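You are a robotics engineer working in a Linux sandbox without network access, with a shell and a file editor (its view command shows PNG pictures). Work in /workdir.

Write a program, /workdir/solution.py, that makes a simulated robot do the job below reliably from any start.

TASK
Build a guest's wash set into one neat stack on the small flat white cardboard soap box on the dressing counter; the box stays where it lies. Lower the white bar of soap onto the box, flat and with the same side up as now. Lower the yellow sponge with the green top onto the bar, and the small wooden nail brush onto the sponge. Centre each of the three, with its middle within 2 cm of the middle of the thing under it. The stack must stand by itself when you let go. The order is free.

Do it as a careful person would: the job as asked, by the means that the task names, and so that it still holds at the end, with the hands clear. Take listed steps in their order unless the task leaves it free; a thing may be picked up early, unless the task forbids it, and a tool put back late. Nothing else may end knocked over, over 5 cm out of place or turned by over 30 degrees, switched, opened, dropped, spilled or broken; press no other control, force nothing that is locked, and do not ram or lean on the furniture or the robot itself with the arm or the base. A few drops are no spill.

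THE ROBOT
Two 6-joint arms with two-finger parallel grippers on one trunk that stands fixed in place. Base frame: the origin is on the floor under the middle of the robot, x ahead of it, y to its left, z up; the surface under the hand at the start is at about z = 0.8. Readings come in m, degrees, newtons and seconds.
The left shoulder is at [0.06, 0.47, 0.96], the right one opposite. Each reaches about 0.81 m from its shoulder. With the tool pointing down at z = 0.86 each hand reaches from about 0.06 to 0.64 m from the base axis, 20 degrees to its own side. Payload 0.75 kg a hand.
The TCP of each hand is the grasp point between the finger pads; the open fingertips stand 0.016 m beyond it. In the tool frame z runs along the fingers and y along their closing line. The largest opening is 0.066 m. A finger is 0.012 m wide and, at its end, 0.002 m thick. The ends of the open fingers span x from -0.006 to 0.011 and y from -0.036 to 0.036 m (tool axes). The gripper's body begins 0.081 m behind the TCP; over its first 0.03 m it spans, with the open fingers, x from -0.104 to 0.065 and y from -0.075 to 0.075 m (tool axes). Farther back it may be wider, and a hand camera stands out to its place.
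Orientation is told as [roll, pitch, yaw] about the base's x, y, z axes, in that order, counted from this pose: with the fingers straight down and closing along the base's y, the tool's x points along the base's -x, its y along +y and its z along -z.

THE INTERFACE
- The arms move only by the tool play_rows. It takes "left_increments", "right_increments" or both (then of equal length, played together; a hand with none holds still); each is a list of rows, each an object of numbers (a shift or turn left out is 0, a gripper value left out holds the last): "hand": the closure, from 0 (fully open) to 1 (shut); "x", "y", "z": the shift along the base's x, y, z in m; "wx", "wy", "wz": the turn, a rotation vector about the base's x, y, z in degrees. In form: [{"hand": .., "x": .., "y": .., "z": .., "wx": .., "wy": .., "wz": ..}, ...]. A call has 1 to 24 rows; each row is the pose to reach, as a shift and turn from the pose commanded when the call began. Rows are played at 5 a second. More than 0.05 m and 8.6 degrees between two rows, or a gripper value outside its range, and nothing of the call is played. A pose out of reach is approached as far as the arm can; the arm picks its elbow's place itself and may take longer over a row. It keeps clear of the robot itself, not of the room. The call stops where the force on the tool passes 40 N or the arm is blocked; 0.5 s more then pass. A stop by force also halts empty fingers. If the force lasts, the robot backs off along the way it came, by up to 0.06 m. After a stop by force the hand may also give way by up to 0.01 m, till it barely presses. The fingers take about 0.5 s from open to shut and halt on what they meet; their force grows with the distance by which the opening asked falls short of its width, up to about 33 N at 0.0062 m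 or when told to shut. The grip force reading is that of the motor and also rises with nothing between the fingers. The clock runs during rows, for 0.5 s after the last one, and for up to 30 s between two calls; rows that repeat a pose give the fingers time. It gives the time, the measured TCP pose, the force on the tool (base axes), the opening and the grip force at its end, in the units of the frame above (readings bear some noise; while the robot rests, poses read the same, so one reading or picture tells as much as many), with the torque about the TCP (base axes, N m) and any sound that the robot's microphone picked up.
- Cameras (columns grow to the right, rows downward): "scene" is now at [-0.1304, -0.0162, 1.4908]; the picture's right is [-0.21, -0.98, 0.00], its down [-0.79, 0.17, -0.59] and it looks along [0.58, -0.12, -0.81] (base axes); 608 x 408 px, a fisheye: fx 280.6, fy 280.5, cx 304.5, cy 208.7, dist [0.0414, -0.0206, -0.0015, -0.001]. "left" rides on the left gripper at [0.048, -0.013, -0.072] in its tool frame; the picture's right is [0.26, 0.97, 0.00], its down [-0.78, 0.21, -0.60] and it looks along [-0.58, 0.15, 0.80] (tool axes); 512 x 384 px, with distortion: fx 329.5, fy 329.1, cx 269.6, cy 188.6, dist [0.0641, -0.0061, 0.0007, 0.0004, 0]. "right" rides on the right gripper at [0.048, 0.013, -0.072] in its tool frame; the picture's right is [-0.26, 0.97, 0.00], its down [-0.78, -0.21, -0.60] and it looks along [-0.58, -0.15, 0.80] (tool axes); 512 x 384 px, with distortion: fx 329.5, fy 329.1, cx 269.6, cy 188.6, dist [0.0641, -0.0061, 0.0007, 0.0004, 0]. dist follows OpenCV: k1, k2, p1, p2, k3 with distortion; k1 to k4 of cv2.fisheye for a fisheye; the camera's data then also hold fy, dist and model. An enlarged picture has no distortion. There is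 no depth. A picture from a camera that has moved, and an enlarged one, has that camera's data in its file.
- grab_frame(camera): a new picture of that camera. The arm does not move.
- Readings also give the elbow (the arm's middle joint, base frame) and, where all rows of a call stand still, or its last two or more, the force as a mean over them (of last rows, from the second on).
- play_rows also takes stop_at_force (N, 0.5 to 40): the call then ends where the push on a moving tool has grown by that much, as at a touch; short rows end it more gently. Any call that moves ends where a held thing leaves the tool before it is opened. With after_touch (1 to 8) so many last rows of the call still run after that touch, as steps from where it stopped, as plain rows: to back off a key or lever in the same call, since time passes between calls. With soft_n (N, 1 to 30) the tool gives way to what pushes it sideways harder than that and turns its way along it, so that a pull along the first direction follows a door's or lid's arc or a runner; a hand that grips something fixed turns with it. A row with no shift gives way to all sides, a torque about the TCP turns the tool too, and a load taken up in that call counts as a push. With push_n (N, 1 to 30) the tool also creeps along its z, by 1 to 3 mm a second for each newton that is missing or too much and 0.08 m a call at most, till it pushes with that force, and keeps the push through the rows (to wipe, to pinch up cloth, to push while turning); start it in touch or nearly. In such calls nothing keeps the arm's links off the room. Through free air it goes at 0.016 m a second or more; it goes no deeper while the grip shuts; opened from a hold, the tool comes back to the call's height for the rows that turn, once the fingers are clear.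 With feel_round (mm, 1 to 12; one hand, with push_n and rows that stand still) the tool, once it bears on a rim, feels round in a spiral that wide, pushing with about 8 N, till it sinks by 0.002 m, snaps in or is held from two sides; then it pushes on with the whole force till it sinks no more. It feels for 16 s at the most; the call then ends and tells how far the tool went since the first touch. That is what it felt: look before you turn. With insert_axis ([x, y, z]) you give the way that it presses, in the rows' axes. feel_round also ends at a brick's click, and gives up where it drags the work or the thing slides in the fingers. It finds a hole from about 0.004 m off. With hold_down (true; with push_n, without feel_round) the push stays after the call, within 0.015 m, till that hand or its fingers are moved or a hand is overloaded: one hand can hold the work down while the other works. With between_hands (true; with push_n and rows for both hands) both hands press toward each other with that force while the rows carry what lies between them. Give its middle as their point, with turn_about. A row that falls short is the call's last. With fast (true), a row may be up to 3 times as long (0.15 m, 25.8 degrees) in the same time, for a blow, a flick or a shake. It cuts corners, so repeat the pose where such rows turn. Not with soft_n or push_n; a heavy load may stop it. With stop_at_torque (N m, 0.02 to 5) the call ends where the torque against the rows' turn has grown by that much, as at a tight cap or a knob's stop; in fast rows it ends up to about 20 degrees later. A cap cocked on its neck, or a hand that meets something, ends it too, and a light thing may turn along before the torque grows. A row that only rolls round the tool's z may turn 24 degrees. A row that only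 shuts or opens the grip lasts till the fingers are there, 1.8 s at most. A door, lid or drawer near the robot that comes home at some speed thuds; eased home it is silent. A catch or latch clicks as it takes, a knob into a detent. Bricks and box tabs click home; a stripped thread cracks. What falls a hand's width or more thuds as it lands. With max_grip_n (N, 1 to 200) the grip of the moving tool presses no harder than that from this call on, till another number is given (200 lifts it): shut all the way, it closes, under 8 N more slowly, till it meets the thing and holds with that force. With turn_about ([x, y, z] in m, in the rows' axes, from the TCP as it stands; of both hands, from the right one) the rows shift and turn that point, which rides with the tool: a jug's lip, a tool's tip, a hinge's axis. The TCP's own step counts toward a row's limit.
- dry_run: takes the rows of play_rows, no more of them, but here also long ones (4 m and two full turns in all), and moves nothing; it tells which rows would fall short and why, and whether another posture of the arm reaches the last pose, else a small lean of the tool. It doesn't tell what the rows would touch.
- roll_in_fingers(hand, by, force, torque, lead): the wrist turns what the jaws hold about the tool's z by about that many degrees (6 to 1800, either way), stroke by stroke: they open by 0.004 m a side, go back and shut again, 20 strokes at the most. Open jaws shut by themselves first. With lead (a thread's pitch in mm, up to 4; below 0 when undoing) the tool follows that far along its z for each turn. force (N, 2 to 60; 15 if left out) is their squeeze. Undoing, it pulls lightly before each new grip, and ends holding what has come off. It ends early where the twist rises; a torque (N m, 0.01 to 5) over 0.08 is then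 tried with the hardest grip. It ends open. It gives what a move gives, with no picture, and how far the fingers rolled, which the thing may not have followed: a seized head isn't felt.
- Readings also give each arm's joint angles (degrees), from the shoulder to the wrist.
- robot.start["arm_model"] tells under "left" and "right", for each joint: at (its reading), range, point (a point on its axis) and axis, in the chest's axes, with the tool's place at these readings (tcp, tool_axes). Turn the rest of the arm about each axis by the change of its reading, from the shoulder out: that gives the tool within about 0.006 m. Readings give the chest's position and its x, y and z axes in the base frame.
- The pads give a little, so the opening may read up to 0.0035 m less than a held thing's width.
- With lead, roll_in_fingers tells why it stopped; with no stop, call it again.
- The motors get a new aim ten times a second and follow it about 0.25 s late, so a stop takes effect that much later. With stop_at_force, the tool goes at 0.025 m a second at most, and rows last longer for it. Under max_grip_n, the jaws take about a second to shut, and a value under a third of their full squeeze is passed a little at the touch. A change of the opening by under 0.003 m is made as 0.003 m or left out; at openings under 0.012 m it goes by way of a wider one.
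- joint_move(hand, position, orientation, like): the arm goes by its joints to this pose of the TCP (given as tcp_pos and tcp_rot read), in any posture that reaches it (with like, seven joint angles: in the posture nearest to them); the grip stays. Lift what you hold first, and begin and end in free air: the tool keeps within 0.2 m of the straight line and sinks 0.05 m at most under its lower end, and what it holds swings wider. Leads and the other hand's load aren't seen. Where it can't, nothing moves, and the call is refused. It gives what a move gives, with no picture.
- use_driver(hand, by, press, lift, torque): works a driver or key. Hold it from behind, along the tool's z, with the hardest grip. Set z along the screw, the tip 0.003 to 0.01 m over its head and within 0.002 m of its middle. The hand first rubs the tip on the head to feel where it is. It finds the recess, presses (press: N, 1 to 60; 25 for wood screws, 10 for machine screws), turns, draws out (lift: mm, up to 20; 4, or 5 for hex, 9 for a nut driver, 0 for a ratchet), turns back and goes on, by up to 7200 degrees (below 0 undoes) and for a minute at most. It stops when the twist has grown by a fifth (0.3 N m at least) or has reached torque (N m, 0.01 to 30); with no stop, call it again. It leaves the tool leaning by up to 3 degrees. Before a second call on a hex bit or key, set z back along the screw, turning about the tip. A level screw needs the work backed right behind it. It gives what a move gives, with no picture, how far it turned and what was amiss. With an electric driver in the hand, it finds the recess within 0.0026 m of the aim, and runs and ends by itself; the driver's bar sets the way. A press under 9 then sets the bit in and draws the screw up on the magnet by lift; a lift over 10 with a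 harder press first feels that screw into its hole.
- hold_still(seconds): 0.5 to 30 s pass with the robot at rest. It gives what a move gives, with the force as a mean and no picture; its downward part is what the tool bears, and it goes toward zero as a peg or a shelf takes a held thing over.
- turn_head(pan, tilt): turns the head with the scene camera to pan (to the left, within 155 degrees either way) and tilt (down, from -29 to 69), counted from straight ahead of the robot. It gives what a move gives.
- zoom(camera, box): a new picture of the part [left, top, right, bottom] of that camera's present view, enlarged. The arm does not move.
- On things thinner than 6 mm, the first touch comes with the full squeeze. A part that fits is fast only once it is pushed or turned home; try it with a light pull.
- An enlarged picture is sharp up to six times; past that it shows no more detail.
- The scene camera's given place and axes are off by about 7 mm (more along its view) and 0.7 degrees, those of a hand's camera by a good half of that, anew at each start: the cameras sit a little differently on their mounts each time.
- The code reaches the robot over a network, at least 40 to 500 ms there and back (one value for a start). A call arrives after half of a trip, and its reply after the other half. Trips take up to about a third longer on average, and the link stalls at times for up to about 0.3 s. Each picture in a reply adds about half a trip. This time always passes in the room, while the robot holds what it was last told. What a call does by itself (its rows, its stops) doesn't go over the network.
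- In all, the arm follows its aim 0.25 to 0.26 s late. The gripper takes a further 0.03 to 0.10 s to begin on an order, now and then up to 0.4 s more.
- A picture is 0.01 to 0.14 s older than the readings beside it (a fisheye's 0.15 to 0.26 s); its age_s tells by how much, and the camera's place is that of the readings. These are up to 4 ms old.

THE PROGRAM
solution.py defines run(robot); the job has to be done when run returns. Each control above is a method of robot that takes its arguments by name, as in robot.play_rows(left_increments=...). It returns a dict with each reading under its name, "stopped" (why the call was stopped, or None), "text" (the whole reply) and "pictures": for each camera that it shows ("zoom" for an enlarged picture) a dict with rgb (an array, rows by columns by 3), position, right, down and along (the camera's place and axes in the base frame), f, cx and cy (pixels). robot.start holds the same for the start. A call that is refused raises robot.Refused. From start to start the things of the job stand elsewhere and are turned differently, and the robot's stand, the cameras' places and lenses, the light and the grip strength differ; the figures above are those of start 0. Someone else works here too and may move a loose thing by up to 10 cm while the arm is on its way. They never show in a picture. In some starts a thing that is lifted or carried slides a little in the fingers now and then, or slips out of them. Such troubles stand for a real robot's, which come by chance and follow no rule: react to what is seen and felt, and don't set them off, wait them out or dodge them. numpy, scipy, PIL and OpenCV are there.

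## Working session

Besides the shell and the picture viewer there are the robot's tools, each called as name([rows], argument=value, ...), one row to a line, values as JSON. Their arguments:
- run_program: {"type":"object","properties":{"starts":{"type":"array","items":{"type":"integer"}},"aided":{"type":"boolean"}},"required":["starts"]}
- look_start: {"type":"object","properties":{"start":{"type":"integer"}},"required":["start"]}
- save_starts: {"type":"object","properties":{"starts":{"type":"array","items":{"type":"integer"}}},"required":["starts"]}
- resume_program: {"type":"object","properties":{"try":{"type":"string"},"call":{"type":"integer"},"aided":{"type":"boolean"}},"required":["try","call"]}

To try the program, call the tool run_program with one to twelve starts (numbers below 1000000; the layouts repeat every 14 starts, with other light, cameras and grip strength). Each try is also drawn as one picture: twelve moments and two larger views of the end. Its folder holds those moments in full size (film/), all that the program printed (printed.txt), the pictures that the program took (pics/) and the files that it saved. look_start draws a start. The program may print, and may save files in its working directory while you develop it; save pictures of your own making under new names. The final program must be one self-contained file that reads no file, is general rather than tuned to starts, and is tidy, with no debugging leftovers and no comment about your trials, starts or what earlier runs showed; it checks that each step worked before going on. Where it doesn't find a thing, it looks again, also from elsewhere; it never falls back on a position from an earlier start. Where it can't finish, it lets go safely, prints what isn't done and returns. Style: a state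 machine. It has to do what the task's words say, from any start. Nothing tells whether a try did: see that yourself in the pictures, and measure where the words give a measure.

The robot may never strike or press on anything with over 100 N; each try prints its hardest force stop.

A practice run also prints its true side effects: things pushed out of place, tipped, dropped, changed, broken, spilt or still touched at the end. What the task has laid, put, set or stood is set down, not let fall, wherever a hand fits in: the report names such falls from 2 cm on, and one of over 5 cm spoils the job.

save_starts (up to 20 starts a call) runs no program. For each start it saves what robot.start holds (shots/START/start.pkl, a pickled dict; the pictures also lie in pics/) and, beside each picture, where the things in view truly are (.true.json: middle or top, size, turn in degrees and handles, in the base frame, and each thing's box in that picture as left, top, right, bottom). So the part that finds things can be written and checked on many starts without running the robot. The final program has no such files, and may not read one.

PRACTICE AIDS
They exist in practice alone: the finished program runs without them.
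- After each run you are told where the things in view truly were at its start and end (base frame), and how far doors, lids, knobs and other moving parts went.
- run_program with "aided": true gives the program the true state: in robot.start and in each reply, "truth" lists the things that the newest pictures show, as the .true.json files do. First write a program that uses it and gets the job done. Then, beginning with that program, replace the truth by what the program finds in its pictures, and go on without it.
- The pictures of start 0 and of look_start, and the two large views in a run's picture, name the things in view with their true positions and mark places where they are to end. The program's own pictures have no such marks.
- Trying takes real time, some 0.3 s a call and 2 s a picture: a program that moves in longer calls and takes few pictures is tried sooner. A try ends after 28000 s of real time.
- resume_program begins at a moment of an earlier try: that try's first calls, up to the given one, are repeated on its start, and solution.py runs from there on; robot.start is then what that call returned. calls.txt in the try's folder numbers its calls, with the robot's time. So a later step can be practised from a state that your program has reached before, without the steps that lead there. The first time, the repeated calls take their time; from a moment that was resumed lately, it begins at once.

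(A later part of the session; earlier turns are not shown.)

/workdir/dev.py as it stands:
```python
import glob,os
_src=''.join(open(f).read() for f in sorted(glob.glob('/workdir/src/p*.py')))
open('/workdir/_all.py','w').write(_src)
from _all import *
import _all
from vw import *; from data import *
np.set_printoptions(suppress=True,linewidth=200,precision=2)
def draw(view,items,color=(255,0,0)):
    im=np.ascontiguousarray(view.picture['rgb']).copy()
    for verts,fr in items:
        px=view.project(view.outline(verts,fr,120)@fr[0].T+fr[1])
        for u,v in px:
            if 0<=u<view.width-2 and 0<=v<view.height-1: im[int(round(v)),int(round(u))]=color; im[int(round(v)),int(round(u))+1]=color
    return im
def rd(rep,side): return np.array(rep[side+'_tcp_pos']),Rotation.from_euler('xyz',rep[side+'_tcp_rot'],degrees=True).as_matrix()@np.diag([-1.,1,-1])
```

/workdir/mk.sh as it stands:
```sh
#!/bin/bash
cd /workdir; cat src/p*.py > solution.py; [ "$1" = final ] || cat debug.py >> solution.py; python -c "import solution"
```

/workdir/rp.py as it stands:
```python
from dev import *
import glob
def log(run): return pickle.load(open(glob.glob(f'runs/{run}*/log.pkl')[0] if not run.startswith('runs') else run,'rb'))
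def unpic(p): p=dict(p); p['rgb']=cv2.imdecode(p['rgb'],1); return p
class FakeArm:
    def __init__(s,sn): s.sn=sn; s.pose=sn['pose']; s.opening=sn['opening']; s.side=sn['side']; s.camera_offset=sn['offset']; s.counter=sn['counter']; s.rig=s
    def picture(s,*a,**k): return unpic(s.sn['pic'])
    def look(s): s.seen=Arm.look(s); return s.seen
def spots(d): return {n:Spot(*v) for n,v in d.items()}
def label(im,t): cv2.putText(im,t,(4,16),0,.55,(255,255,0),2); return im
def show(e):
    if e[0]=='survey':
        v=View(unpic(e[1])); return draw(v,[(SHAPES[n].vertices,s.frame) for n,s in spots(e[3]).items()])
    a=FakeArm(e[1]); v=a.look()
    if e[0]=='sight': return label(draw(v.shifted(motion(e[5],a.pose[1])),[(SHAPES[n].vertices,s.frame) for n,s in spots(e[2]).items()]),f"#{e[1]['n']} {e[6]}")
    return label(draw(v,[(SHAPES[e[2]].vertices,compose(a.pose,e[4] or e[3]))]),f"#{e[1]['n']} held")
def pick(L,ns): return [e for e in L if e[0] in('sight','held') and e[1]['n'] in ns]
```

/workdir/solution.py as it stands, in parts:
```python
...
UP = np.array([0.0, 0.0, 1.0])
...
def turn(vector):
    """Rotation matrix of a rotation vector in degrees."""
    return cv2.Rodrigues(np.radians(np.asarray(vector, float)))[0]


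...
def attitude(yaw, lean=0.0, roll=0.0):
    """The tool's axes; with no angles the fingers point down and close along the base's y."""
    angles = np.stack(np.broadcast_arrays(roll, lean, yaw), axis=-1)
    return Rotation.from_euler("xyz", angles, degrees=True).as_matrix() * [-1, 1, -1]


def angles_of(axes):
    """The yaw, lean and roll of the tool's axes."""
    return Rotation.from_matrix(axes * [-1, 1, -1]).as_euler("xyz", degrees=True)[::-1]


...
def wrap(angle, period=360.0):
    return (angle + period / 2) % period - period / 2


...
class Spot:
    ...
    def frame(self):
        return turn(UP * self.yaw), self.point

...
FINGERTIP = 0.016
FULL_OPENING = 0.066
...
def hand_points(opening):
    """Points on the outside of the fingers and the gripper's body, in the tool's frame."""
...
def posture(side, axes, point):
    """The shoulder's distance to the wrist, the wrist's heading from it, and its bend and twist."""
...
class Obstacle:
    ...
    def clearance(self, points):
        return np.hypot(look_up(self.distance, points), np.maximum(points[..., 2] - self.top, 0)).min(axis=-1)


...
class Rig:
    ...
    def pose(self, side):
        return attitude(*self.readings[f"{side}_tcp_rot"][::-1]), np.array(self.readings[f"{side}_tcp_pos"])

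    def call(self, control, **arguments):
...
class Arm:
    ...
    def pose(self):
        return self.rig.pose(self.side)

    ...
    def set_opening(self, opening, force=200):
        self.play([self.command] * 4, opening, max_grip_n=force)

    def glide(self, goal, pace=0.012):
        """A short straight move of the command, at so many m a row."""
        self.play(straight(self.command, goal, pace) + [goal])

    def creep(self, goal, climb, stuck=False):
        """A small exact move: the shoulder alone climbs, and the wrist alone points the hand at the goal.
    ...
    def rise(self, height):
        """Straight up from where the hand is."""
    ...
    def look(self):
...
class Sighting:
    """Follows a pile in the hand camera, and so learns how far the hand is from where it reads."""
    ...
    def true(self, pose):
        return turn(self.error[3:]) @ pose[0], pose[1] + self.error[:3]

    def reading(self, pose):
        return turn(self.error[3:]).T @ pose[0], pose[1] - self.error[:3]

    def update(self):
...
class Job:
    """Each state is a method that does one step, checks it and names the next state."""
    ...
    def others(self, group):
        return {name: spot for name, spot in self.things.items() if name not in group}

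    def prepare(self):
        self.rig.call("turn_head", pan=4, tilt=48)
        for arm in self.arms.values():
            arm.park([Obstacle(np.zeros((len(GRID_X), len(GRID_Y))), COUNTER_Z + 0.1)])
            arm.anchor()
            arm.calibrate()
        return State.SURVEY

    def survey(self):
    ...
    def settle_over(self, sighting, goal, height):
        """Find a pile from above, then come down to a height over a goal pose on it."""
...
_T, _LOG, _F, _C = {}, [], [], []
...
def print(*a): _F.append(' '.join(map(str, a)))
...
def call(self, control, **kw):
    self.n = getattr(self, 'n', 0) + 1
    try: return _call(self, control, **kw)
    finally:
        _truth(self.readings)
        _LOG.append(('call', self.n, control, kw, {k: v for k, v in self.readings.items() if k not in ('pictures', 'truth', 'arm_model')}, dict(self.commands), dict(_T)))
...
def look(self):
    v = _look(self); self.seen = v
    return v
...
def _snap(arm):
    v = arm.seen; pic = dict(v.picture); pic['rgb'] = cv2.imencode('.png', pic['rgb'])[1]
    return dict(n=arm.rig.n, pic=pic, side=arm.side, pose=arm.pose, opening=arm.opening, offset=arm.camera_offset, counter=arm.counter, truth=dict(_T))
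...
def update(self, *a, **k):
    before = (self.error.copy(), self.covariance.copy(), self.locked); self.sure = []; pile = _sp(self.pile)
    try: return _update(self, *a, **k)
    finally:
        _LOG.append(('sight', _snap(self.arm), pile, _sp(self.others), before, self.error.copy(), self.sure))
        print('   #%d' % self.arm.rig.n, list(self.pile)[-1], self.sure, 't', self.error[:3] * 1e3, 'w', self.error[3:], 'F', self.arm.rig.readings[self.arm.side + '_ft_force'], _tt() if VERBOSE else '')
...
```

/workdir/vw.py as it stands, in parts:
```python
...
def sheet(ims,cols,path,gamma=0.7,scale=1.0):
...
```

```bash
cd /workdir && for s in 5 3 6 7; do grep -E "@@|Trouble:" runs/013_start$s/log.txt | cut -c1-170; done
```

```text
 @@ left 20 0.32829436309703025
  @@ q(0.06, 200) kind 0 at[  3.1  -0.4 -17.6] r0.1 w 0.0605 hand [ 1.1 -1.5 48.9] sponge [0. 0. 0.] 
  @@ q(0.06, 200) kind 1 at[  4.6  -0.4 -24.1] r1.0 w 0.0605 hand [ 1.  -1.5 51. ] sponge [-0. -1.  0.] 
  @@ q(0.0, 4) kind 0 at[  2.7  -0.1 -19.4] r0.3 w 0.0562 hand [ 1.7 -2.4 45.6] sponge [0. 0. 0.] 
  @@ q(0.0, 4) kind 1 at[ -0.   -0.3 -24.2] r0.3 w 0.0563 hand [ 0.6 -1.5 50.7] sponge [ 2. -1. 27.] HOOK
  @@    again [-0. -1.  0.] FREE
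  @@ q(0.06, 200) kind 0 at[ -3.5  -0.6 -25.5] r0.1 w 0.0605 hand [-0.7 -1.2 44.4] sponge [-0. -1.  0.] 
  @@ q(0.06, 200) kind 1 at[  4.7   0.1 -25.1] r0.6 w 0.0605 hand [ 3.   0.1 53.4] sponge [2. 7. 0.] 
  @@ q(0.0, 4) kind 0 at[ -0.7  -0.5 -24.5] r0.3 w 0.0563 hand [ 1.7 -1.3 52.2] sponge [ 1.1 10.   0. ] 
  @@ q(0.0, 4) kind 1 at[  3.2  -0.4 -25.7] r0.7 w 0.0563 hand [-0.4 -1.2 50.7] sponge [ 2. -2.  0.] 
  @@ q(0.06, 200) kind 0 at[  0.5   0.1 -25.1] r0.0 w 0.0586 hand [ 1.7 -2.4 46.7] sponge [ 2.  3. 17.] HOOK
  @@    again [ 1.  2. 20.] still
  @@    again [0. 1. 0.] FREE
  @@ q(0.06, 200) kind 1 at[  4.   -0.5 -17.8] r0.6 w 0.06 hand [ 1.  -0.6 50.7] sponge [ 0.  3. 26.] HOOK
  @@    again [-2.9 21.   0. ] FREE
  @@ q(0.0, 4) kind 0 at[ -1.7   0.1 -25.5] r0.1 w 0.0566 hand [ 1.6 -1.5 45.1] sponge [ 2. -2. 45.] HOOK
  @@    again [ 2. -3. 52.] still
  @@    again [ 1. -2. 55.] still
  @@    again [-1.  1.  0.] FREE
  @@ q(0.0, 4) kind 1 at[ -1.1  -0.4 -17.8] r-0.1 w 0.0525 hand [-1.4 -0.7 50.1] sponge [-0. -1.  0.] 
 @@ left 10 180.87982603843153
  @@ q(0.06, 200) kind 0 at[ -5.4   0.7 -25.1] r0.1 w 0.0606 hand [-1.2  1.8 47.5] sponge [0. 1. 0.] 
  @@ q(0.06, 200) kind 1 at[  1.5   0.3 -17.9] r-0.5 w 0.0586 hand [-1.7  2.7 50.3] sponge [ -7.2 -13.9   0. ] 
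  @@ q(0.0, 4) kind 0 at[ -2.2   0.7 -18.3] r-0.3 w 0.0551 hand [-1.2  1.6 44.8] sponge [-1.  0.  0.] 
  @@ q(0.0, 4) kind 1 at[ -4.   -0.1 -23.7] r0.2 w 0.0563 hand [ 0.1 -0.  50.3] sponge [ -2.2 -16.    0. ] 
  @@ q(0.06, 200) kind 0 at[  0.8   0.5 -24.8] r-0.8 w 0.0606 hand [-1.6  1.9 50.5] sponge [-1.8 12.  17. ] HOOK
  @@    again [-2.7 21.   0. ] FREE
  @@ q(0.06, 200) kind 1 at[  3.6   1.2 -17.3] r-0.4 w 0.0603 hand [-1.6  1.6 52.6] sponge [3. 1. 0.] 
  @@ q(0.0, 4) kind 0 at[ -0.8  -0.  -18.5] r-0.9 w 0.0563 hand [-1.5  1.7 52.4] sponge [-4.7 22.1  0. ] 
  @@ entry failed caught
<run_path>.Trouble: the sponge is not where it was
 @@ left 20 181.9156897970665
  @@ q(0.06, 200) kind 0 at[ -3.3  -0.6 -17.3] r1.0 w 0.0605 hand [-1.3  1.3 50.5] sponge [-4.4 19.2  0. ] 
  @@ q(0.06, 200) kind 1 at[  0.2  -0.9 -17.6] r0.1 w 0.0602 hand [-3.5  2.4 52.7] sponge [-3.9  3.1 52. ] HOOK
  @@    again [-3.   1.1 55. ] still
  @@    again [-2.9  4.1 57. ] still
  @@    again [-4.   1.1 59. ] still
 @@ left 20 0.3347192816418242
  @@ q(0.06, 200) kind 0 at[ -4.4  -0.8 -25.6] r-0.2 w 0.0605 hand [ 1.4 -1.6 46.4] sponge [0. 0. 0.] 
  @@ q(0.06, 200) kind 1 at[  3.8   0.3 -23.8] r0.4 w 0.0605 hand [ 3.3 -2.2 51.6] sponge [3. 5. 0.] 
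  @@ q(0.0, 4) kind 0 at[ -4.1  -0.8 -18.8] r-0.5 w 0.0564 hand [ 0.7 -0.9 46. ] sponge [-0. -1.  0.] 
  @@ q(0.0, 4) kind 1 at[  0.6  -0.7 -25.2] r0.0 w 0.0564 hand [ 2.1 -1.2 51.8] sponge [-0. -1.  0.] 
  @@ q(0.06, 200) kind 0 at[ -1.6   0.5 -25.8] r0.5 w 0.06 hand [ 0.9 -1.  48.7] sponge [0. 0. 0.] 
  @@ q(0.06, 200) kind 1 at[  3.2  -0.8 -19.9] r-0.1 w 0.0602 hand [ 1.9 -1.9 52.7] sponge [ 2. -0. 27.] HOOK
  @@    again [1. 1. 0.] FREE
  @@ q(0.0, 4) kind 0 at[  1.3  -0.1 -17.4] r0.2 w 0.0562 hand [ 1.3 -1.2 48.5] sponge [-0. -1.  0.] 
  @@ q(0.0, 4) kind 1 at[  4.2  -0.9 -19.2] r-0.4 w 0.0562 hand [-0.5 -0.7 49.6] sponge [-0. -1.  0.] 
  @@ q(0.06, 200) kind 0 at[  5.9  -0.9 -19.3] r-0.1 w 0.0588 hand [ 1.6 -2.  45.4] sponge [2. 7. 0.] 
  @@ q(0.06, 200) kind 1 at[ -0.5  -0.6 -18.6] r-0.0 w 0.0602 hand [ 2.3 -0.9 54.6] sponge [ 3.  1. 34.] HOOK
  @@    again [2. 1. 0.] FREE
  @@ q(0.0, 4) kind 0 at[ -2.8  -0.9 -25.8] r-0.8 w 0.0564 hand [ 1.3 -1.8 45.4] sponge [-4.9  9.   0. ] 
  @@ q(0.0, 4) kind 1 at[ -4.4  -0.3 -19.4] r-1.0 w 0.0564 hand [ 2.5 -2.1 51.3] sponge [-0. -1.  0.] 
```

```bash
cd /workdir && cat > exp9.py <<'E'

def _exp(robot):
    job = Job(robot); job.prepare(); job.survey()
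    arm = job.arm = job.arms['left']
    spot = job.things['sponge']; group = {'sponge': spot}
    obstacles = job.obstacles('sponge')
    def grip_pose(corner, lean, d, tips=0.007):
        sx, sy = corner; F = spot.frame[0]
        fwd = F @ np.array([sx, sy, 0]) / np.sqrt(2)
        axes = attitude(np.degrees(np.arctan2(fwd[1], fwd[0])), lean)
        return axes, spot.point + F @ [0.048 * sx, 0.033 * sy, tips] - fwd * d - axes @ [0.0085, 0, FINGERTIP]
    def cost(corner, lean):
        axes, p = grip_pose(corner, lean, 0.027)
        st, _, bend, twist = posture('left', axes, p + UP * 0.07)
        room = min(o.clearance(hand_points(0.066) @ axes.T + p) for o in obstacles[1:])
        return 10 * (st > 0.58) + 10 * (abs(twist) > 140) - min(room, 0.03) * 100 + st
    home = None
    for k, (lean, d, q) in enumerate([(12, .027, 4), (20, .027, 4), (20, .027, 2), (20, .027, 7), (28, .027, 4), (20, .023, 4), (12, .029, 2), (12, .029, 7)]):
        corner = min(product((1, -1), repeat=2), key=lambda c: cost(c, lean))
        goal = grip_pose(corner, lean, d)
        s = Sighting(arm, group, job.others(group))
        job.settle_over(s, goal, 0.05)
        for h in (0.038, 0.028, 0.016, 0.007, 0.0, 0.0):
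            g = s.reading(goal); arm.creep(g, min(0.0, g[1][2] + h - arm.pose[1][2])); s.update()
        miss = (s.true(arm.pose)[1] - goal[1]) @ attitude(angles_of(goal[0])[0]) * [-1e3, 1e3, -1e3]
        def rel(): return np.round((_T['sponge'][0] - arm.pose[1]) @ arm.pose[0] * 1e3 - r0, 0), _T['sponge'][2], round(wrap(_T['sponge'][1] - angles_of(arm.pose[0])[0] - y0, 180)), arm.opening
        r0 = (_T['sponge'][0] - arm.pose[1]) @ arm.pose[0] * 1e3; y0 = _T['sponge'][1] - angles_of(arm.pose[0])[0]; start = arm.pose
        if home is None: home = _T['sponge'][0].copy()
        print(f'  @@ lean {lean} d {d} q {q} corner {corner} cost {cost(corner, lean):.1f} miss {miss} conf {s.sure}')
        arm.set_opening(0.0, q); a = rel()
        try:
            arm.rise(0.05); b = rel(); arm.look(); _LOG.append(('pic', _snap(arm)))
            c = arm.command; arm.glide((turn(UP * 30) @ c[0], c[1] + [-0.03, 0, 0]), 0.025); arm.glide(c, 0.025); arm.rig.call('hold_still', seconds=8)
            print('  @@   shut', *a, 'lifted', *b, 'swung', *rel())
        except Trouble as t: print('  @@ lost', t, a); continue
        g = (start[0], start[1])
        for _ in range(12):
            arm.creep(g, max(-0.012, min(0, start[1][2] - 0.001 - arm.pose[1][2])))
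            if arm.pose[1][2] < start[1][2] + 0.0005: break
        c0 = _T['sponge'][0].copy(); arm.set_opening(FULL_OPENING); c1 = _T['sponge'][0].copy()
        arm.rise(0.04)
        print('  @@   opened', (c1 - c0) * 1e3, 'left', (_T['sponge'][0] - c1) * 1e3, 'from home', (_T['sponge'][0] - home) * 1e3)
_run = _exp
E
./mk.sh; cat exp9.py >> solution.py; python -c "import solution"
```

```text
(no output)
```

run_program(starts=[5,6], aided=true)

```text
start 5: the program ran to its end; ended at 500 s after 374 calls; force stops 0; side effects: none; picture: runs/014_start5/film.png
truly, at the start (base frame, m): bar of soap middle [0.437, -0.055, 0.815], turned 0.0 degrees; soap box middle [0.497, 0.147, 0.817], turned 102.0 degrees; sponge middle [0.361, 0.099, 0.816]; nail brush middle [0.368, 0.029, 0.817], turned 0.0 degrees; silver bangle middle [0.585, -0.135, 0.806], turned -90.0 degrees; gold ring middle [0.62, -0.02, 0.807], turned -90.0 degrees; trinket dish middle [0.62, -0.02, 0.809], turned -90.0 degrees; wide counter drawer middle [0.491, -0.19, 0.685], slid to 0.0 (shut 0.0, open 0.41); comb middle [0.64, -0.265, 0.802], turned -52.0 degrees; dryer switch middle [0.652, 0.171, 0.847], slid to -0.0 (shut 0.0, open 0.014)
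truly, at the end (base frame, m): bar of soap middle [0.437, -0.055, 0.815], turned 0.0 degrees; soap box middle [0.497, 0.147, 0.817], turned 102.0 degrees; sponge middle [0.343, 0.094, 0.816]; nail brush middle [0.368, 0.029, 0.817], turned 0.0 degrees; dryer switch middle [0.652, 0.171, 0.847], slid to -0.0 (shut 0.0, open 0.014); trinket dish middle [0.62, -0.02, 0.809], turned -90.0 degrees; top middle drawer middle [0.492, 0.28, 0.667], slid to 0.0 (shut 0.0, open 0.41); silver bangle middle [0.585, -0.135, 0.806], turned -90.0 degrees; plum hair dryer middle [0.687, 0.227, 0.833], turned -90.0 degrees; wide counter drawer middle [0.491, -0.19, 0.685], slid to 0.0 (shut 0.0, open 0.41); lid middle [0.625, -0.425, 0.848], turned -80.0 degrees; powder brush middle [0.65, 0.39, 0.873], turned -90.0 degrees; body butter jar middle [0.625, -0.425, 0.825], turned -80.0 degrees; pink hair roller middle [0.62, -0.55, 0.834], turned -90.0 degrees; pink hair roller middle [0.605, -0.615, 0.834], turned -90.0 degrees; toothbrush head middle [0.714, -0.395, 0.992], turned -90.0 degrees
truly, parts that move: wide counter drawer slides from 0 (shut) to 410 (open) mm: 0 at the start, 0 to 0 on the way, 0 at the end; dryer switch slides from 0 (shut) to 14 (open) mm: -0 at the start, -0 to -0 on the way, -0 at the end; top middle drawer slides from 0 (shut) to 410 (open) mm: 0 at the start, 0 to 0 on the way, 0 at the end; second middle drawer slides from 0 (shut) to 410 (open) mm: 0 at the start, 0 to 0 on the way, 0 at the end

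start 6: the program ran to its end; ended at 374 s after 280 calls; force stops 0; side effects: none; picture: runs/014_start6/film.png
truly, at the start (base frame, m): bar of soap middle [0.448, -0.116, 0.815], turned 0.0 degrees; soap box middle [0.478, 0.097, 0.817], turned 5.0 degrees; sponge middle [0.358, 0.15, 0.816]; nail brush middle [0.34, -0.056, 0.817], turned 0.0 degrees; dryer switch middle [0.652, 0.171, 0.847], slid to -0.0 (shut 0.0, open 0.014); silver bangle middle [0.585, -0.135, 0.806], turned -90.0 degrees; gold ring middle [0.62, -0.02, 0.807], turned -90.0 degrees; trinket dish middle [0.62, -0.02, 0.809], turned -90.0 degrees; top middle drawer middle [0.492, 0.28, 0.667], slid to 0.0 (shut 0.0, open 0.41); wide counter drawer middle [0.491, -0.19, 0.685], slid to 0.0 (shut 0.0, open 0.41); comb middle [0.64, -0.265, 0.802], turned -52.0 degrees; powder brush middle [0.65, 0.39, 0.873], turned -90.0 degrees; plum hair dryer middle [0.687, 0.227, 0.833], turned -90.0 degrees
truly, at the end (base frame, m): bar of soap middle [0.448, -0.116, 0.815], turned 0.0 degrees; soap box middle [0.478, 0.097, 0.817], turned 5.0 degrees; sponge middle [0.373, 0.169, 0.816]; nail brush middle [0.34, -0.056, 0.817], turned 0.0 degrees; top middle drawer middle [0.492, 0.28, 0.667], slid to 0.0 (shut 0.0, open 0.41); dryer switch middle [0.652, 0.171, 0.847], slid to -0.0 (shut 0.0, open 0.014); gold ring middle [0.62, -0.02, 0.807], turned -90.0 degrees; trinket dish middle [0.62, -0.02, 0.809], turned -90.0 degrees; lid middle [0.625, -0.425, 0.848], turned -80.0 degrees; silver bangle middle [0.585, -0.135, 0.806], turned -90.0 degrees; body butter jar middle [0.625, -0.425, 0.825], turned -80.0 degrees; pink hair roller middle [0.62, -0.55, 0.834],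 turned -90.0 degrees; pink hair roller middle [0.605, -0.615, 0.834], turned -90.0 degrees; toothbrush head middle [0.714, -0.395, 0.992], turned -90.0 degrees; wide counter drawer middle [0.491, -0.19, 0.685], slid to 0.0 (shut 0.0, open 0.41); powder brush middle [0.65, 0.39, 0.873], turned -90.0 degrees
truly, parts that move: dryer switch slides from 0 (shut) to 14 (open) mm: -0 at the start, -0 to -0 on the way, -0 at the end; top middle drawer slides from 0 (shut) to 410 (open) mm: 0 at the start, 0 to 0 on the way, 0 at the end; wide counter drawer slides from 0 (shut) to 410 (open) mm: 0 at the start, 0 to 0 on the way, 0 at the end; toothbrush button slides from 0 (shut) to 2 (open) mm: -0 at the start, -0 to -0 on the way, -0 at the end
                ~~~~~~~^^^^^^^^^^^^^^^
  File "solution.py", line 818, in update
    raise Trouble(f"the {list(self.pile)[-1]} is not where it was")
<run_path>.Trouble: the sponge is not where it was
```

```bash
cd /workdir && for s in 5 6; do grep -E "@@|Trouble:" runs/014_start$s/log.txt | cut -c1-190; done
```

```text
  @@ lean 12 d 0.027 q 4 corner (1, 1) cost -2.5 miss [ 0.3  0.8 -1.4] conf [0.95]
  @@   shut [-1.  1. -1.] +0 -3 0.039 lifted [-1.  2. -0.] +2 -2 0.039 swung [-1.  1. -0.] +3 -2 0.039
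  @@   opened [ 0. -1. -1.] left [0. 0. 0.] from home [1. 0. 0.]
  @@ lean 20 d 0.027 q 4 corner (1, 1) cost -1.7 miss [0.2 0.5 0.4] conf [1.0]
  @@   shut [ 0.  1. -0.] +1 -1 0.0384 lifted [-1.  1.  1.] +5 0 0.0354 swung [-1.  1.  1.] +6 0 0.0354
  @@   opened [-1.  1.  0.] left [0. 0. 0.] from home [-1.  2.  0.]
  @@ lean 20 d 0.027 q 2 corner (1, 1) cost -1.7 miss [0.7 0.3 0.3] conf [1.0]
  @@   shut [ 1.  0. -1.] +0 -2 0.0429 lifted [-7. -0. 19.] +29 -7 0.0392 swung [-14.  -0.  25.] +36 -21 0.0392
  @@   opened [ 0.  0. -1.] left [0. 0. 0.] from home [-4.  0.  0.]
  @@ lean 20 d 0.027 q 7 corner (1, 1) cost -1.7 miss [0.8 0.3 0.1] conf [1.0]
  @@   shut [-1.  1. -2.] +0 -4 0.031 lifted [-3.  1.  3.] +10 -2 0.0266 swung [-3. -0.  2.] +9 -1 0.0266
  @@   opened [-2.  1. -1.] left [0. 0. 0.] from home [-4.  2.  0.]
  @@ lean 28 d 0.027 q 4 corner (1, 1) cost -1.0 miss [-0.   0.3  0.6] conf [1.0]
  @@   shut [ 1.  0. -1.] +0 -3 0.0422 lifted [-4. -0.  8.] +19 -1 0.0282 swung [-4. -1.  9.] +20 -1 0.0282
  @@   opened [-6.  0. -7.] left [0. 0. 0.] from home [-14.  -2.   0.]
  @@ lean 20 d 0.023 q 4 corner (1, 1) cost -1.7 miss [ 0.7  0.6 -1.1] conf [0.98]
  @@   shut [2. 1. 0.] +1 -1 0.0221 lifted [1. 1. 0.] +2 -1 0.0189 swung [1. 0. 0.] +3 0 0.0189
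  @@   opened [-2. -1. -1.] left [0. 0. 0.] from home [-16.  -4.   0.]
  @@ lean 12 d 0.029 q 2 corner (1, 1) cost -2.5 miss [ 0.4 -0.2 -0.5] conf [0.95]
  @@   shut [-0. -0. -1.] +0 0 0.047 lifted [-0. -1.  3.] +6 0 0.047 swung [-0. -0.  3.] +8 0 0.047
  @@   opened [-1.  1.  0.] left [0. 0. 0.] from home [-18.  -3.   0.]
  @@ lean 12 d 0.029 q 7 corner (1, 1) cost -2.5 miss [-0.2 -0.8 -0.5] conf [0.98]
  @@   shut [-1. -0. -1.] +2 -3 0.0299 lifted [-2. -1.  2.] +6 -3 0.0272 swung [-1. -0.  1.] +7 -4 0.0272
  @@   opened [-1. -1. -1.] left [0. 0. 0.] from home [-18.  -5.   0.]
  @@ lean 12 d 0.027 q 4 corner (-1, -1) cost -2.5 miss [-0.1 -0.9 -1.9] conf [0.95]
  @@   shut [ 1. -0. -1.] +0 -1 0.0392 lifted [ 0. -0.  1.] +2 2 0.0362 swung [ 1. -0.  1.] +2 2 0.0362
  @@   opened [0. 2. 0.] left [0. 0. 0.] from home [0. 2. 0.]
  @@ lean 20 d 0.027 q 4 corner (-1, -1) cost -2.5 miss [-0.7 -0.3 -0.7] conf [1.0]
  @@   shut [ 1.  1. -1.] +0 -2 0.0394 lifted [ 0. -0.  2.] +4 -1 0.0365 swung [ 1. -0.  1.] +3 -2 0.0365
  @@   opened [-1.  1. -1.] left [0. 0. 0.] from home [0. 3. 0.]
  @@ lean 20 d 0.027 q 2 corner (-1, -1) cost -2.5 miss [-0.2  0.  -0.4] conf [0.98]
  @@   shut [ 2.  1. -0.] +1 1 0.0456 lifted [-5.  0. 21.] +29 -7 0.0416 swung [-7.  0. 23.] +31 -8 0.0416
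  @@   opened [-2.  2. -1.] left [0. 0. 0.] from home [1. 7. 0.]
  @@ lean 20 d 0.027 q 7 corner (-1, -1) cost -2.5 miss [-0.2  0.1 -0.3] conf [0.98]
  @@   shut [ 1.  1. -2.] +0 -2 0.0289 lifted [0. 0. 2.] +5 -1 0.0275 swung [-0.  0.  1.] +5 -2 0.0275
  @@   opened [ 0.  1. -1.] left [0. 0. 0.] from home [1. 8. 0.]
  @@ lean 28 d 0.027 q 4 corner (-1, -1) cost -2.5 miss [0.2 0.1 0.7] conf [1.0]
  @@   shut [ 2.  1. -0.] +0 1 0.0402 lifted [-12.  -0.  23.] +34 -15 0.0294 swung [-11.  -1.  23.] +35 -16 0.0292
  @@   opened [ 3.  6. -4.] left [0. 0. 0.] from home [10. 17.  0.]
  @@ lean 20 d 0.023 q 4 corner (-1, -1) cost -2.5 miss [0.1 0.4 1.3] conf [1.0]
  @@   shut [3. 1. 0.] +0 3 0.0383 lifted [4. 1. 0.] +2 -2 0.0243 swung [ 4.  2. -0.] +2 -2 0.0243
  @@   opened [ 1.  2. -1.] left [0. 0. 0.] from home [15. 19.  0.]
<run_path>.Trouble: the sponge is not where it was
```

```bash
cd /workdir && cat > t1.py <<'E'
from rp import *
ims=[]
for r in ('014_start5','014_start6'):
    L=[e for e in log(r) if e[0] in('pic','sight')]
    I=[i for i,e in enumerate(L) if e[0]=='pic']
    ims+=[show(L[I[0]-1])]+[unpic(L[i][1]['pic'])['rgb'] for i in (I[0],I[1],I[5])]
sheet(ims,4,'v/a.png',0.7,0.8)
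E
python t1.py
```

```text
(no output)
```

View /workdir/v/a.png

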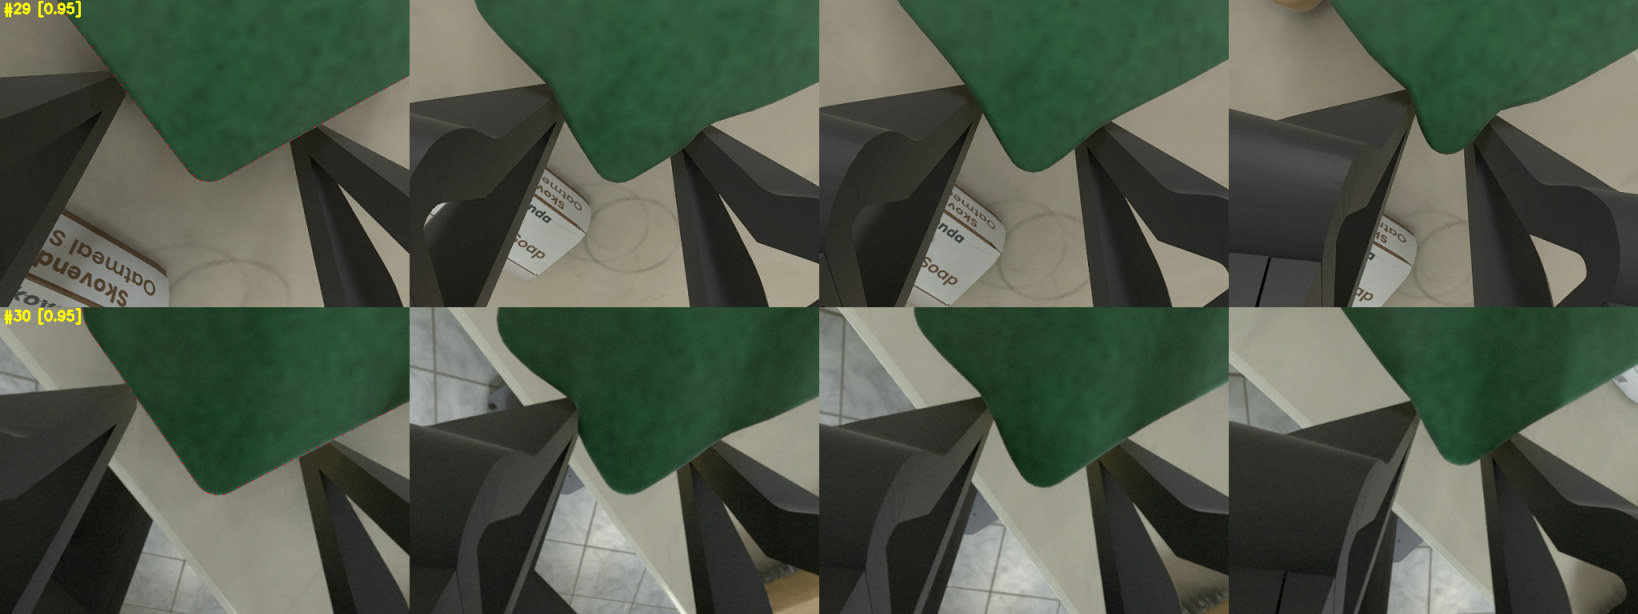

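```bash
cd /workdir && cat mk.sh && wc -l src/*.py debug.py rp.py exp9.py && cat src/p1_base.py src/p2_vision.py
```

```text
#!/bin/bash
cd /workdir; cat src/p*.py > solution.py; [ "$1" = final ] || cat debug.py >> solution.py; python -c "import solution"
  122 src/p1_base.py
  167 src/p2_vision.py
  157 src/p3_survey.py
  171 src/p4_plan.py
  240 src/p5_arm.py
  173 src/p6_job.py
   80 debug.py
   17 rp.py
   43 exp9.py
 1170 total
"""Stack a bar of soap, a sponge and a nail brush on a soap box with two arms.

The head camera surveys the counter, a planner picks the next move (straight onto the stack, or by
way of a free spot where one arm cannot reach both ends), and the hand camera steers each grasp
and measures each target. A new survey after every move checks the outcome.
"""
from copy import copy
from dataclasses import dataclass, replace
from enum import Enum, auto
from itertools import product

import cv2
import numpy as np
from scipy.linalg import block_diag
from scipy.ndimage import gaussian_filter1d, map_coordinates, maximum_filter1d, minimum_filter1d
from scipy.spatial.transform import Rotation

COUNTER_Z = 0.8
LAYERS = ("box", "soap", "sponge", "brush")
UP = np.array([0.0, 0.0, 1.0])


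# ---------------------------------------------------------------------------------- geometry

def turn(vector):
    """Rotation matrix of a rotation vector in degrees."""
    return cv2.Rodrigues(np.radians(np.asarray(vector, float)))[0]


def turn_vector(matrix):
    return Rotation.from_matrix(matrix).as_rotvec(degrees=True)


def attitude(yaw, lean=0.0, roll=0.0):
    """The tool's axes; with no angles the fingers point down and close along the base's y."""
    angles = np.stack(np.broadcast_arrays(roll, lean, yaw), axis=-1)
    return Rotation.from_euler("xyz", angles, degrees=True).as_matrix() * [-1, 1, -1]


def angles_of(axes):
    """The yaw, lean and roll of the tool's axes."""
    return Rotation.from_matrix(axes * [-1, 1, -1]).as_euler("xyz", degrees=True)[::-1]


def compose(outer, inner):
    """Chain two frames, each a pair of axes and origin."""
    return outer[0] @ inner[0], outer[0] @ inner[1] + outer[1]


def inverse(frame):
    return frame[0].T, -frame[0].T @ frame[1]


def raised(frame, height):
    return frame[0], frame[1] + UP * height


def wrap(angle, period=360.0):
    return (angle + period / 2) % period - period / 2


def ramp(value, low, high):
    """0 at low, 1 at high, straight between."""
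    return np.clip((value - low) / (high - low), 0.0, 1.0)


def rounded_solid(length, width, corner, profile):
    """Vertices of a convex solid: rounded rectangles at the (height, inset) pairs of profile."""
    vertices = []
    for (height, inset), quarter, step in product(profile, range(4), range(7)):
        radius = max(corner - inset, 0.0)
        angle, diagonal = np.radians(90 * quarter + 15 * step), np.radians(90 * quarter + 45)
        vertices.append([
            np.sign(np.cos(diagonal)) * (length / 2 - inset - radius) + radius * np.cos(angle),
            np.sign(np.sin(diagonal)) * (width / 2 - inset - radius) + radius * np.sin(angle),
            height])
    return np.array(vertices)


@dataclass(frozen=True)
class Shape:
    """A thing's size and outline; its frame lies in the middle of its underside, x lengthwise."""
    size: tuple
    colour: str
    vertices: np.ndarray


SHAPES = {
    "box": Shape((0.092, 0.062, 0.034), "carton", rounded_solid(
        0.092, 0.061, 0.007, [(0.0, 0.0025), (0.004, 0.0), (0.031, 0.0), (0.034, 0.0025)])),
    "soap": Shape((0.087, 0.057, 0.030), "white", rounded_solid(
        0.088, 0.0565, 0.024, [(0.015 + 0.015 * np.sin(a), 0.011 * (1 - np.cos(a)))
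                               for a in np.radians(np.arange(-90, 91, 15))])),
    "sponge": Shape((0.096, 0.066, 0.032), "sponge", rounded_solid(
        0.096, 0.0655, 0.0075, [(0.0, 0.0015), (0.003, 0.0), (0.029, 0.0), (0.032, 0.0015)])),
    "brush": Shape((0.095, 0.036, 0.034), "wood", rounded_solid(
        0.095, 0.036, 0.012, [(0.010, 0.0025), (0.014, 0.0), (0.030, 0.0), (0.034, 0.0025)])),
}


@dataclass(frozen=True)
class Spot:
    """Where a thing lies flat: the middle of its underside and its heading in degrees."""
    x: float
    y: float
    z: float
    yaw: float

    @property
    def point(self):
        return np.array([self.x, self.y, self.z])

    @property
    def frame(self):
        return turn(UP * self.yaw), self.point

    def moved(self, dx, dy, dyaw=0.0):
        return Spot(self.x + dx, self.y + dy, self.z, self.yaw + dyaw)

    def distance(self, other):
        return float(np.hypot(self.x - other.x, self.y - other.y))


# ------------------------------------------------------------------------------------ vision

class View:
    """A picture with its camera, and maps of how well each pixel fits each thing's colour."""

    def __init__(self, picture, offset=0.0, counter=None):
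        self.picture = picture
        self.position = np.asarray(picture["position"], float) + offset
        self.axes = np.array([picture[axis] for axis in ("right", "down", "along")], float)
        self.rgb = cv2.GaussianBlur(picture["rgb"].astype(np.float32), (0, 0), 0.9)
        self.height, self.width = self.rgb.shape[:2]
        self.hidden = np.zeros((self.height, self.width), np.uint8)
        self._classify(counter)

    def _classify(self, counter):
        """Colours count relative to the counter's, which takes out the light's cast."""
        log = np.log(self.rgb + 4)
        tones = np.dstack([log[..., 0] - log[..., 1], log[..., 2] - log[..., 1], log.mean(2)])
        samples = tones[::4, ::4].reshape(-1, 3)
        samples = samples[samples[:, 2] > np.percentile(samples[:, 2], 90) - 0.8]
        share = 30 if counter is None else 5
        counter = np.median(samples, axis=0) if counter is None else counter
        for _ in range(3):
            near = np.linalg.norm(samples[:, :2] - counter[:2], axis=1)
            counter = np.median(samples[near <= max(0.05, np.percentile(near, share))], axis=0)
        self.counter = counter
        red, blue, light = np.moveaxis(tones - counter, 2, 0)
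        lit = ramp(light, -1.0, -0.7)
        white = ramp(blue - red, 0.04, 0.12) * ramp(red, -0.2, -0.14) * ramp(blue, 0.34, 0.26) * lit
        green = ramp(red, -0.2, -0.4) * ramp(blue, 0.0, -0.1)
        yellow = ramp(blue + red, -0.2, -0.4) * ramp(blue, -0.25, -0.4)
        wood = ramp(red - blue, 0.13, 0.27) * ramp(red, 0.03, 0.09) * ramp(red, 0.45, 0.35) * lit
        self.tones = red, blue, light
        self.maps = {
            "white": white,
            "sponge": np.maximum(green, yellow),
            "wood": wood * (1 - yellow),
            "dark": ramp(light, -0.8, -1.2) * (1 - green),
            "counter": ramp(np.hypot(red, blue), 0.1, 0.06) * ramp(light, -0.7, -0.5)}
        pixels_per_m = self.picture["f"] * abs(self.axes[2, 2]) / (self.position[2] - COUNTER_Z)
        lettering = cv2.getStructuringElement(cv2.MORPH_ELLIPSE, (int(0.005 * pixels_per_m) * 2 + 1,) * 2)
        self.maps["carton"] = cv2.morphologyEx(white, cv2.MORPH_CLOSE, lettering)
        ink = ramp(cv2.morphologyEx(light, cv2.MORPH_BLACKHAT, lettering), 0.1, 0.25)
        self.maps["print"] = cv2.dilate(ink, lettering)

    def shifted(self, motion):
        """The same picture with its camera moved by a frame."""
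        twin = copy(self)
        twin.position, twin.axes = motion[0] @ self.position + motion[1], self.axes @ motion[0].T
        return twin

    def project(self, points):
        local = (points - self.position) @ self.axes.T
        flat = local[..., :2] / np.maximum(local[..., 2:], 0.005)
        radius = np.maximum(np.linalg.norm(flat, axis=-1, keepdims=True), 1e-9)
        picture = self.picture
        if picture.get("model") == "fisheye":
            angle = np.arctan(radius)
            flat = flat * angle * np.polyval([*picture["dist"][::-1], 1], angle ** 2) / radius
        elif picture.get("model") == "radial":
            k1, k2 = picture["dist"][:2]
            flat = flat * np.polyval([k2, k1, 1], np.minimum(radius, 1.5) ** 2)
        return flat * [picture["f"], picture.get("fy", picture["f"])] + [picture["cx"], picture["cy"]]

    def outline(self, vertices, frame, count=90):
        """Points of a convex solid, in its own frame, evenly spread along its outline."""
        pixels = self.project(vertices @ frame[0].T + frame[1])
        loop = cv2.convexHull(pixels.astype(np.float32), returnPoints=False).ravel()
        loop = np.append(loop, loop[0])
        arc = np.append(0, np.cumsum(np.linalg.norm(np.diff(vertices[loop], axis=0), axis=1)))
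        steps = (np.arange(count) + 0.5) * arc[-1] / count
        return np.column_stack([np.interp(steps, arc, vertices[loop, axis]) for axis in range(3)])

    def silhouette(self, vertices, frame):
        mask = np.zeros((self.height, self.width), np.uint8)
        hull = cv2.convexHull(self.project(vertices @ frame[0].T + frame[1]).astype(np.float32))
        return cv2.fillConvexPoly(mask, np.int32(hull * 8), 1, shift=3)

    def sample(self, image, pixels, outside=0.0):
        return map_coordinates(image, [pixels[..., 1], pixels[..., 0]], output=np.float32, order=1, cval=outside)


def find_edges(view, colour, pixels, blocked, span):
    """Seek along an outline's normals for a sharp edge with the colour inside and not outside.

    Gives the normals, the distance to the edge along each, its strength, and which were in sight.
    """
    tangents = np.roll(pixels, -1, axis=0) - np.roll(pixels, 1, axis=0)
    normals = tangents[:, ::-1] * [1, -1] / (np.linalg.norm(tangents, axis=1, keepdims=True) + 1e-9)
    normals *= np.sign(np.sum(normals * (pixels - pixels.mean(axis=0))))
    rim = int(np.clip(np.median(np.linalg.norm(np.diff(pixels, axis=0), axis=1)) * 1.5, 3, 14))
    steps = np.arange(-span - rim - 2, span + 6.01, 0.5)
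    lines = pixels[:, None] + steps[:, None] * normals[:, None]
    clear = view.sample(blocked, lines, outside=1.0) < 0.01
    usable = minimum_filter1d(clear, 13, axis=1) & (np.abs(steps) <= span)
    share = gaussian_filter1d(view.sample(view.maps[colour], lines), 2, axis=1)
    inside = maximum_filter1d(share, 2 * rim + 1, axis=1, origin=rim)
    gate = np.maximum(inside - np.roll(share, -6, axis=1), 0) * usable
    colours = np.stack([view.sample(view.rgb[..., channel], lines) for channel in range(3)])
    contrast = np.linalg.norm(gaussian_filter1d(np.log(colours + 30), 1.5, axis=2, order=1), axis=0)
    merit = gate * np.sqrt(contrast) * (1 - 0.4 * (steps / span) ** 2)
    best = np.argmax(merit, axis=1)
    strength = (gate * ramp(contrast, 0.003, 0.012))[np.arange(len(pixels)), best]
    peak = (contrast * (np.abs(steps - steps[best][:, None]) <= 2)) ** 4 + 1e-20
    return normals, peak @ steps / peak.sum(axis=1), strength, usable[:, np.argmin(np.abs(steps))]


def fit(view, shapes, frames_of, mean, information, spans, start=None, beside=None):
    """Move solids until their outlines lie on the picture's edges.

    frames_of turns the parameters into a frame for each solid; mean and information are the prior.
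    beside holds further (shape, frame) pairs that only hide edges. Gives the parameters, their
    information matrix and, for each solid, the shares of its outline in sight and confirmed.
    """
    values = np.array(mean if start is None else start, float)
    probes = np.diag(0.02 / np.sqrt(np.diag(information)))
    for span in spans:
        frames = frames_of(values)
        probed = [frames_of(values + probe) for probe in probes]
        solids = [(shapes[name], frames[name]) for name in frames] + list(beside or ())
        masks = [view.silhouette(shape.vertices, frame) for shape, frame in solids]
        rows, misses, weights, support = [], [], [], {}
        for name, (shape, frame) in zip(frames, solids):
            blocked = view.hidden.copy()
            for (other, other_frame), mask in zip(solids, masks):
                if other is not shape and conceals(view, other, other_frame, shape, frame):
                    blocked |= mask
            points = view.outline(shape.vertices, frame)
            pixels = view.project(points @ frame[0].T + frame[1])
            normals, miss, strength, in_sight = find_edges(view, shape.colour, pixels, blocked, span)
            shifts = [view.project(points @ p[name][0].T + p[name][1]) - pixels for p in probed]
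            rows.append(np.einsum("knc,nc->nk", shifts, normals) / np.diag(probes))
            misses.append(miss)
            weights.append(ramp(strength, 0.15, 0.5))
            on_edge = in_sight & (strength > 0.2) & (np.abs(miss) < 2.5)
            support[name] = Support(in_sight.mean(), on_edge.sum() / max(in_sight.sum(), 1))
        rows, misses, weights = np.vstack(rows), np.concatenate(misses), np.concatenate(weights)
        change, scale = np.zeros(len(values)), max(0.8, span / 4)
        for softness in (4, 2, 1, 1):
            trust = weights / (1 + ((misses - rows @ change) / (softness * scale)) ** 2) / (3 * scale) ** 2
            posterior = information + rows.T @ (rows * trust[:, None])
            change = np.linalg.solve(posterior, rows.T @ (trust * misses) + information @ (mean - values))
        values = values + change
    return values, posterior, support


@dataclass(frozen=True)
class Support:
    in_sight: float
    confirmed: float


def confirmed(support):
    """The share of all outlines in sight that lies on edges; little in sight counts for less."""
    return sum(share.in_sight * share.confirmed for share in support.values()) / max(
        sum(share.in_sight for share in support.values()), 0.35)


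def conceals(view, shape, frame, other, other_frame):
    """Whether a solid hides another's outline, by being in front of it or of like colour."""
    if {shape.colour, other.colour} <= {"white", "carton"}:
        return True
    if abs(frame[1][2] - other_frame[1][2]) > 0.02:
        return frame[1][2] > other_frame[1][2]
    return np.linalg.norm(frame[1] - view.position) < np.linalg.norm(other_frame[1] - view.position)
```

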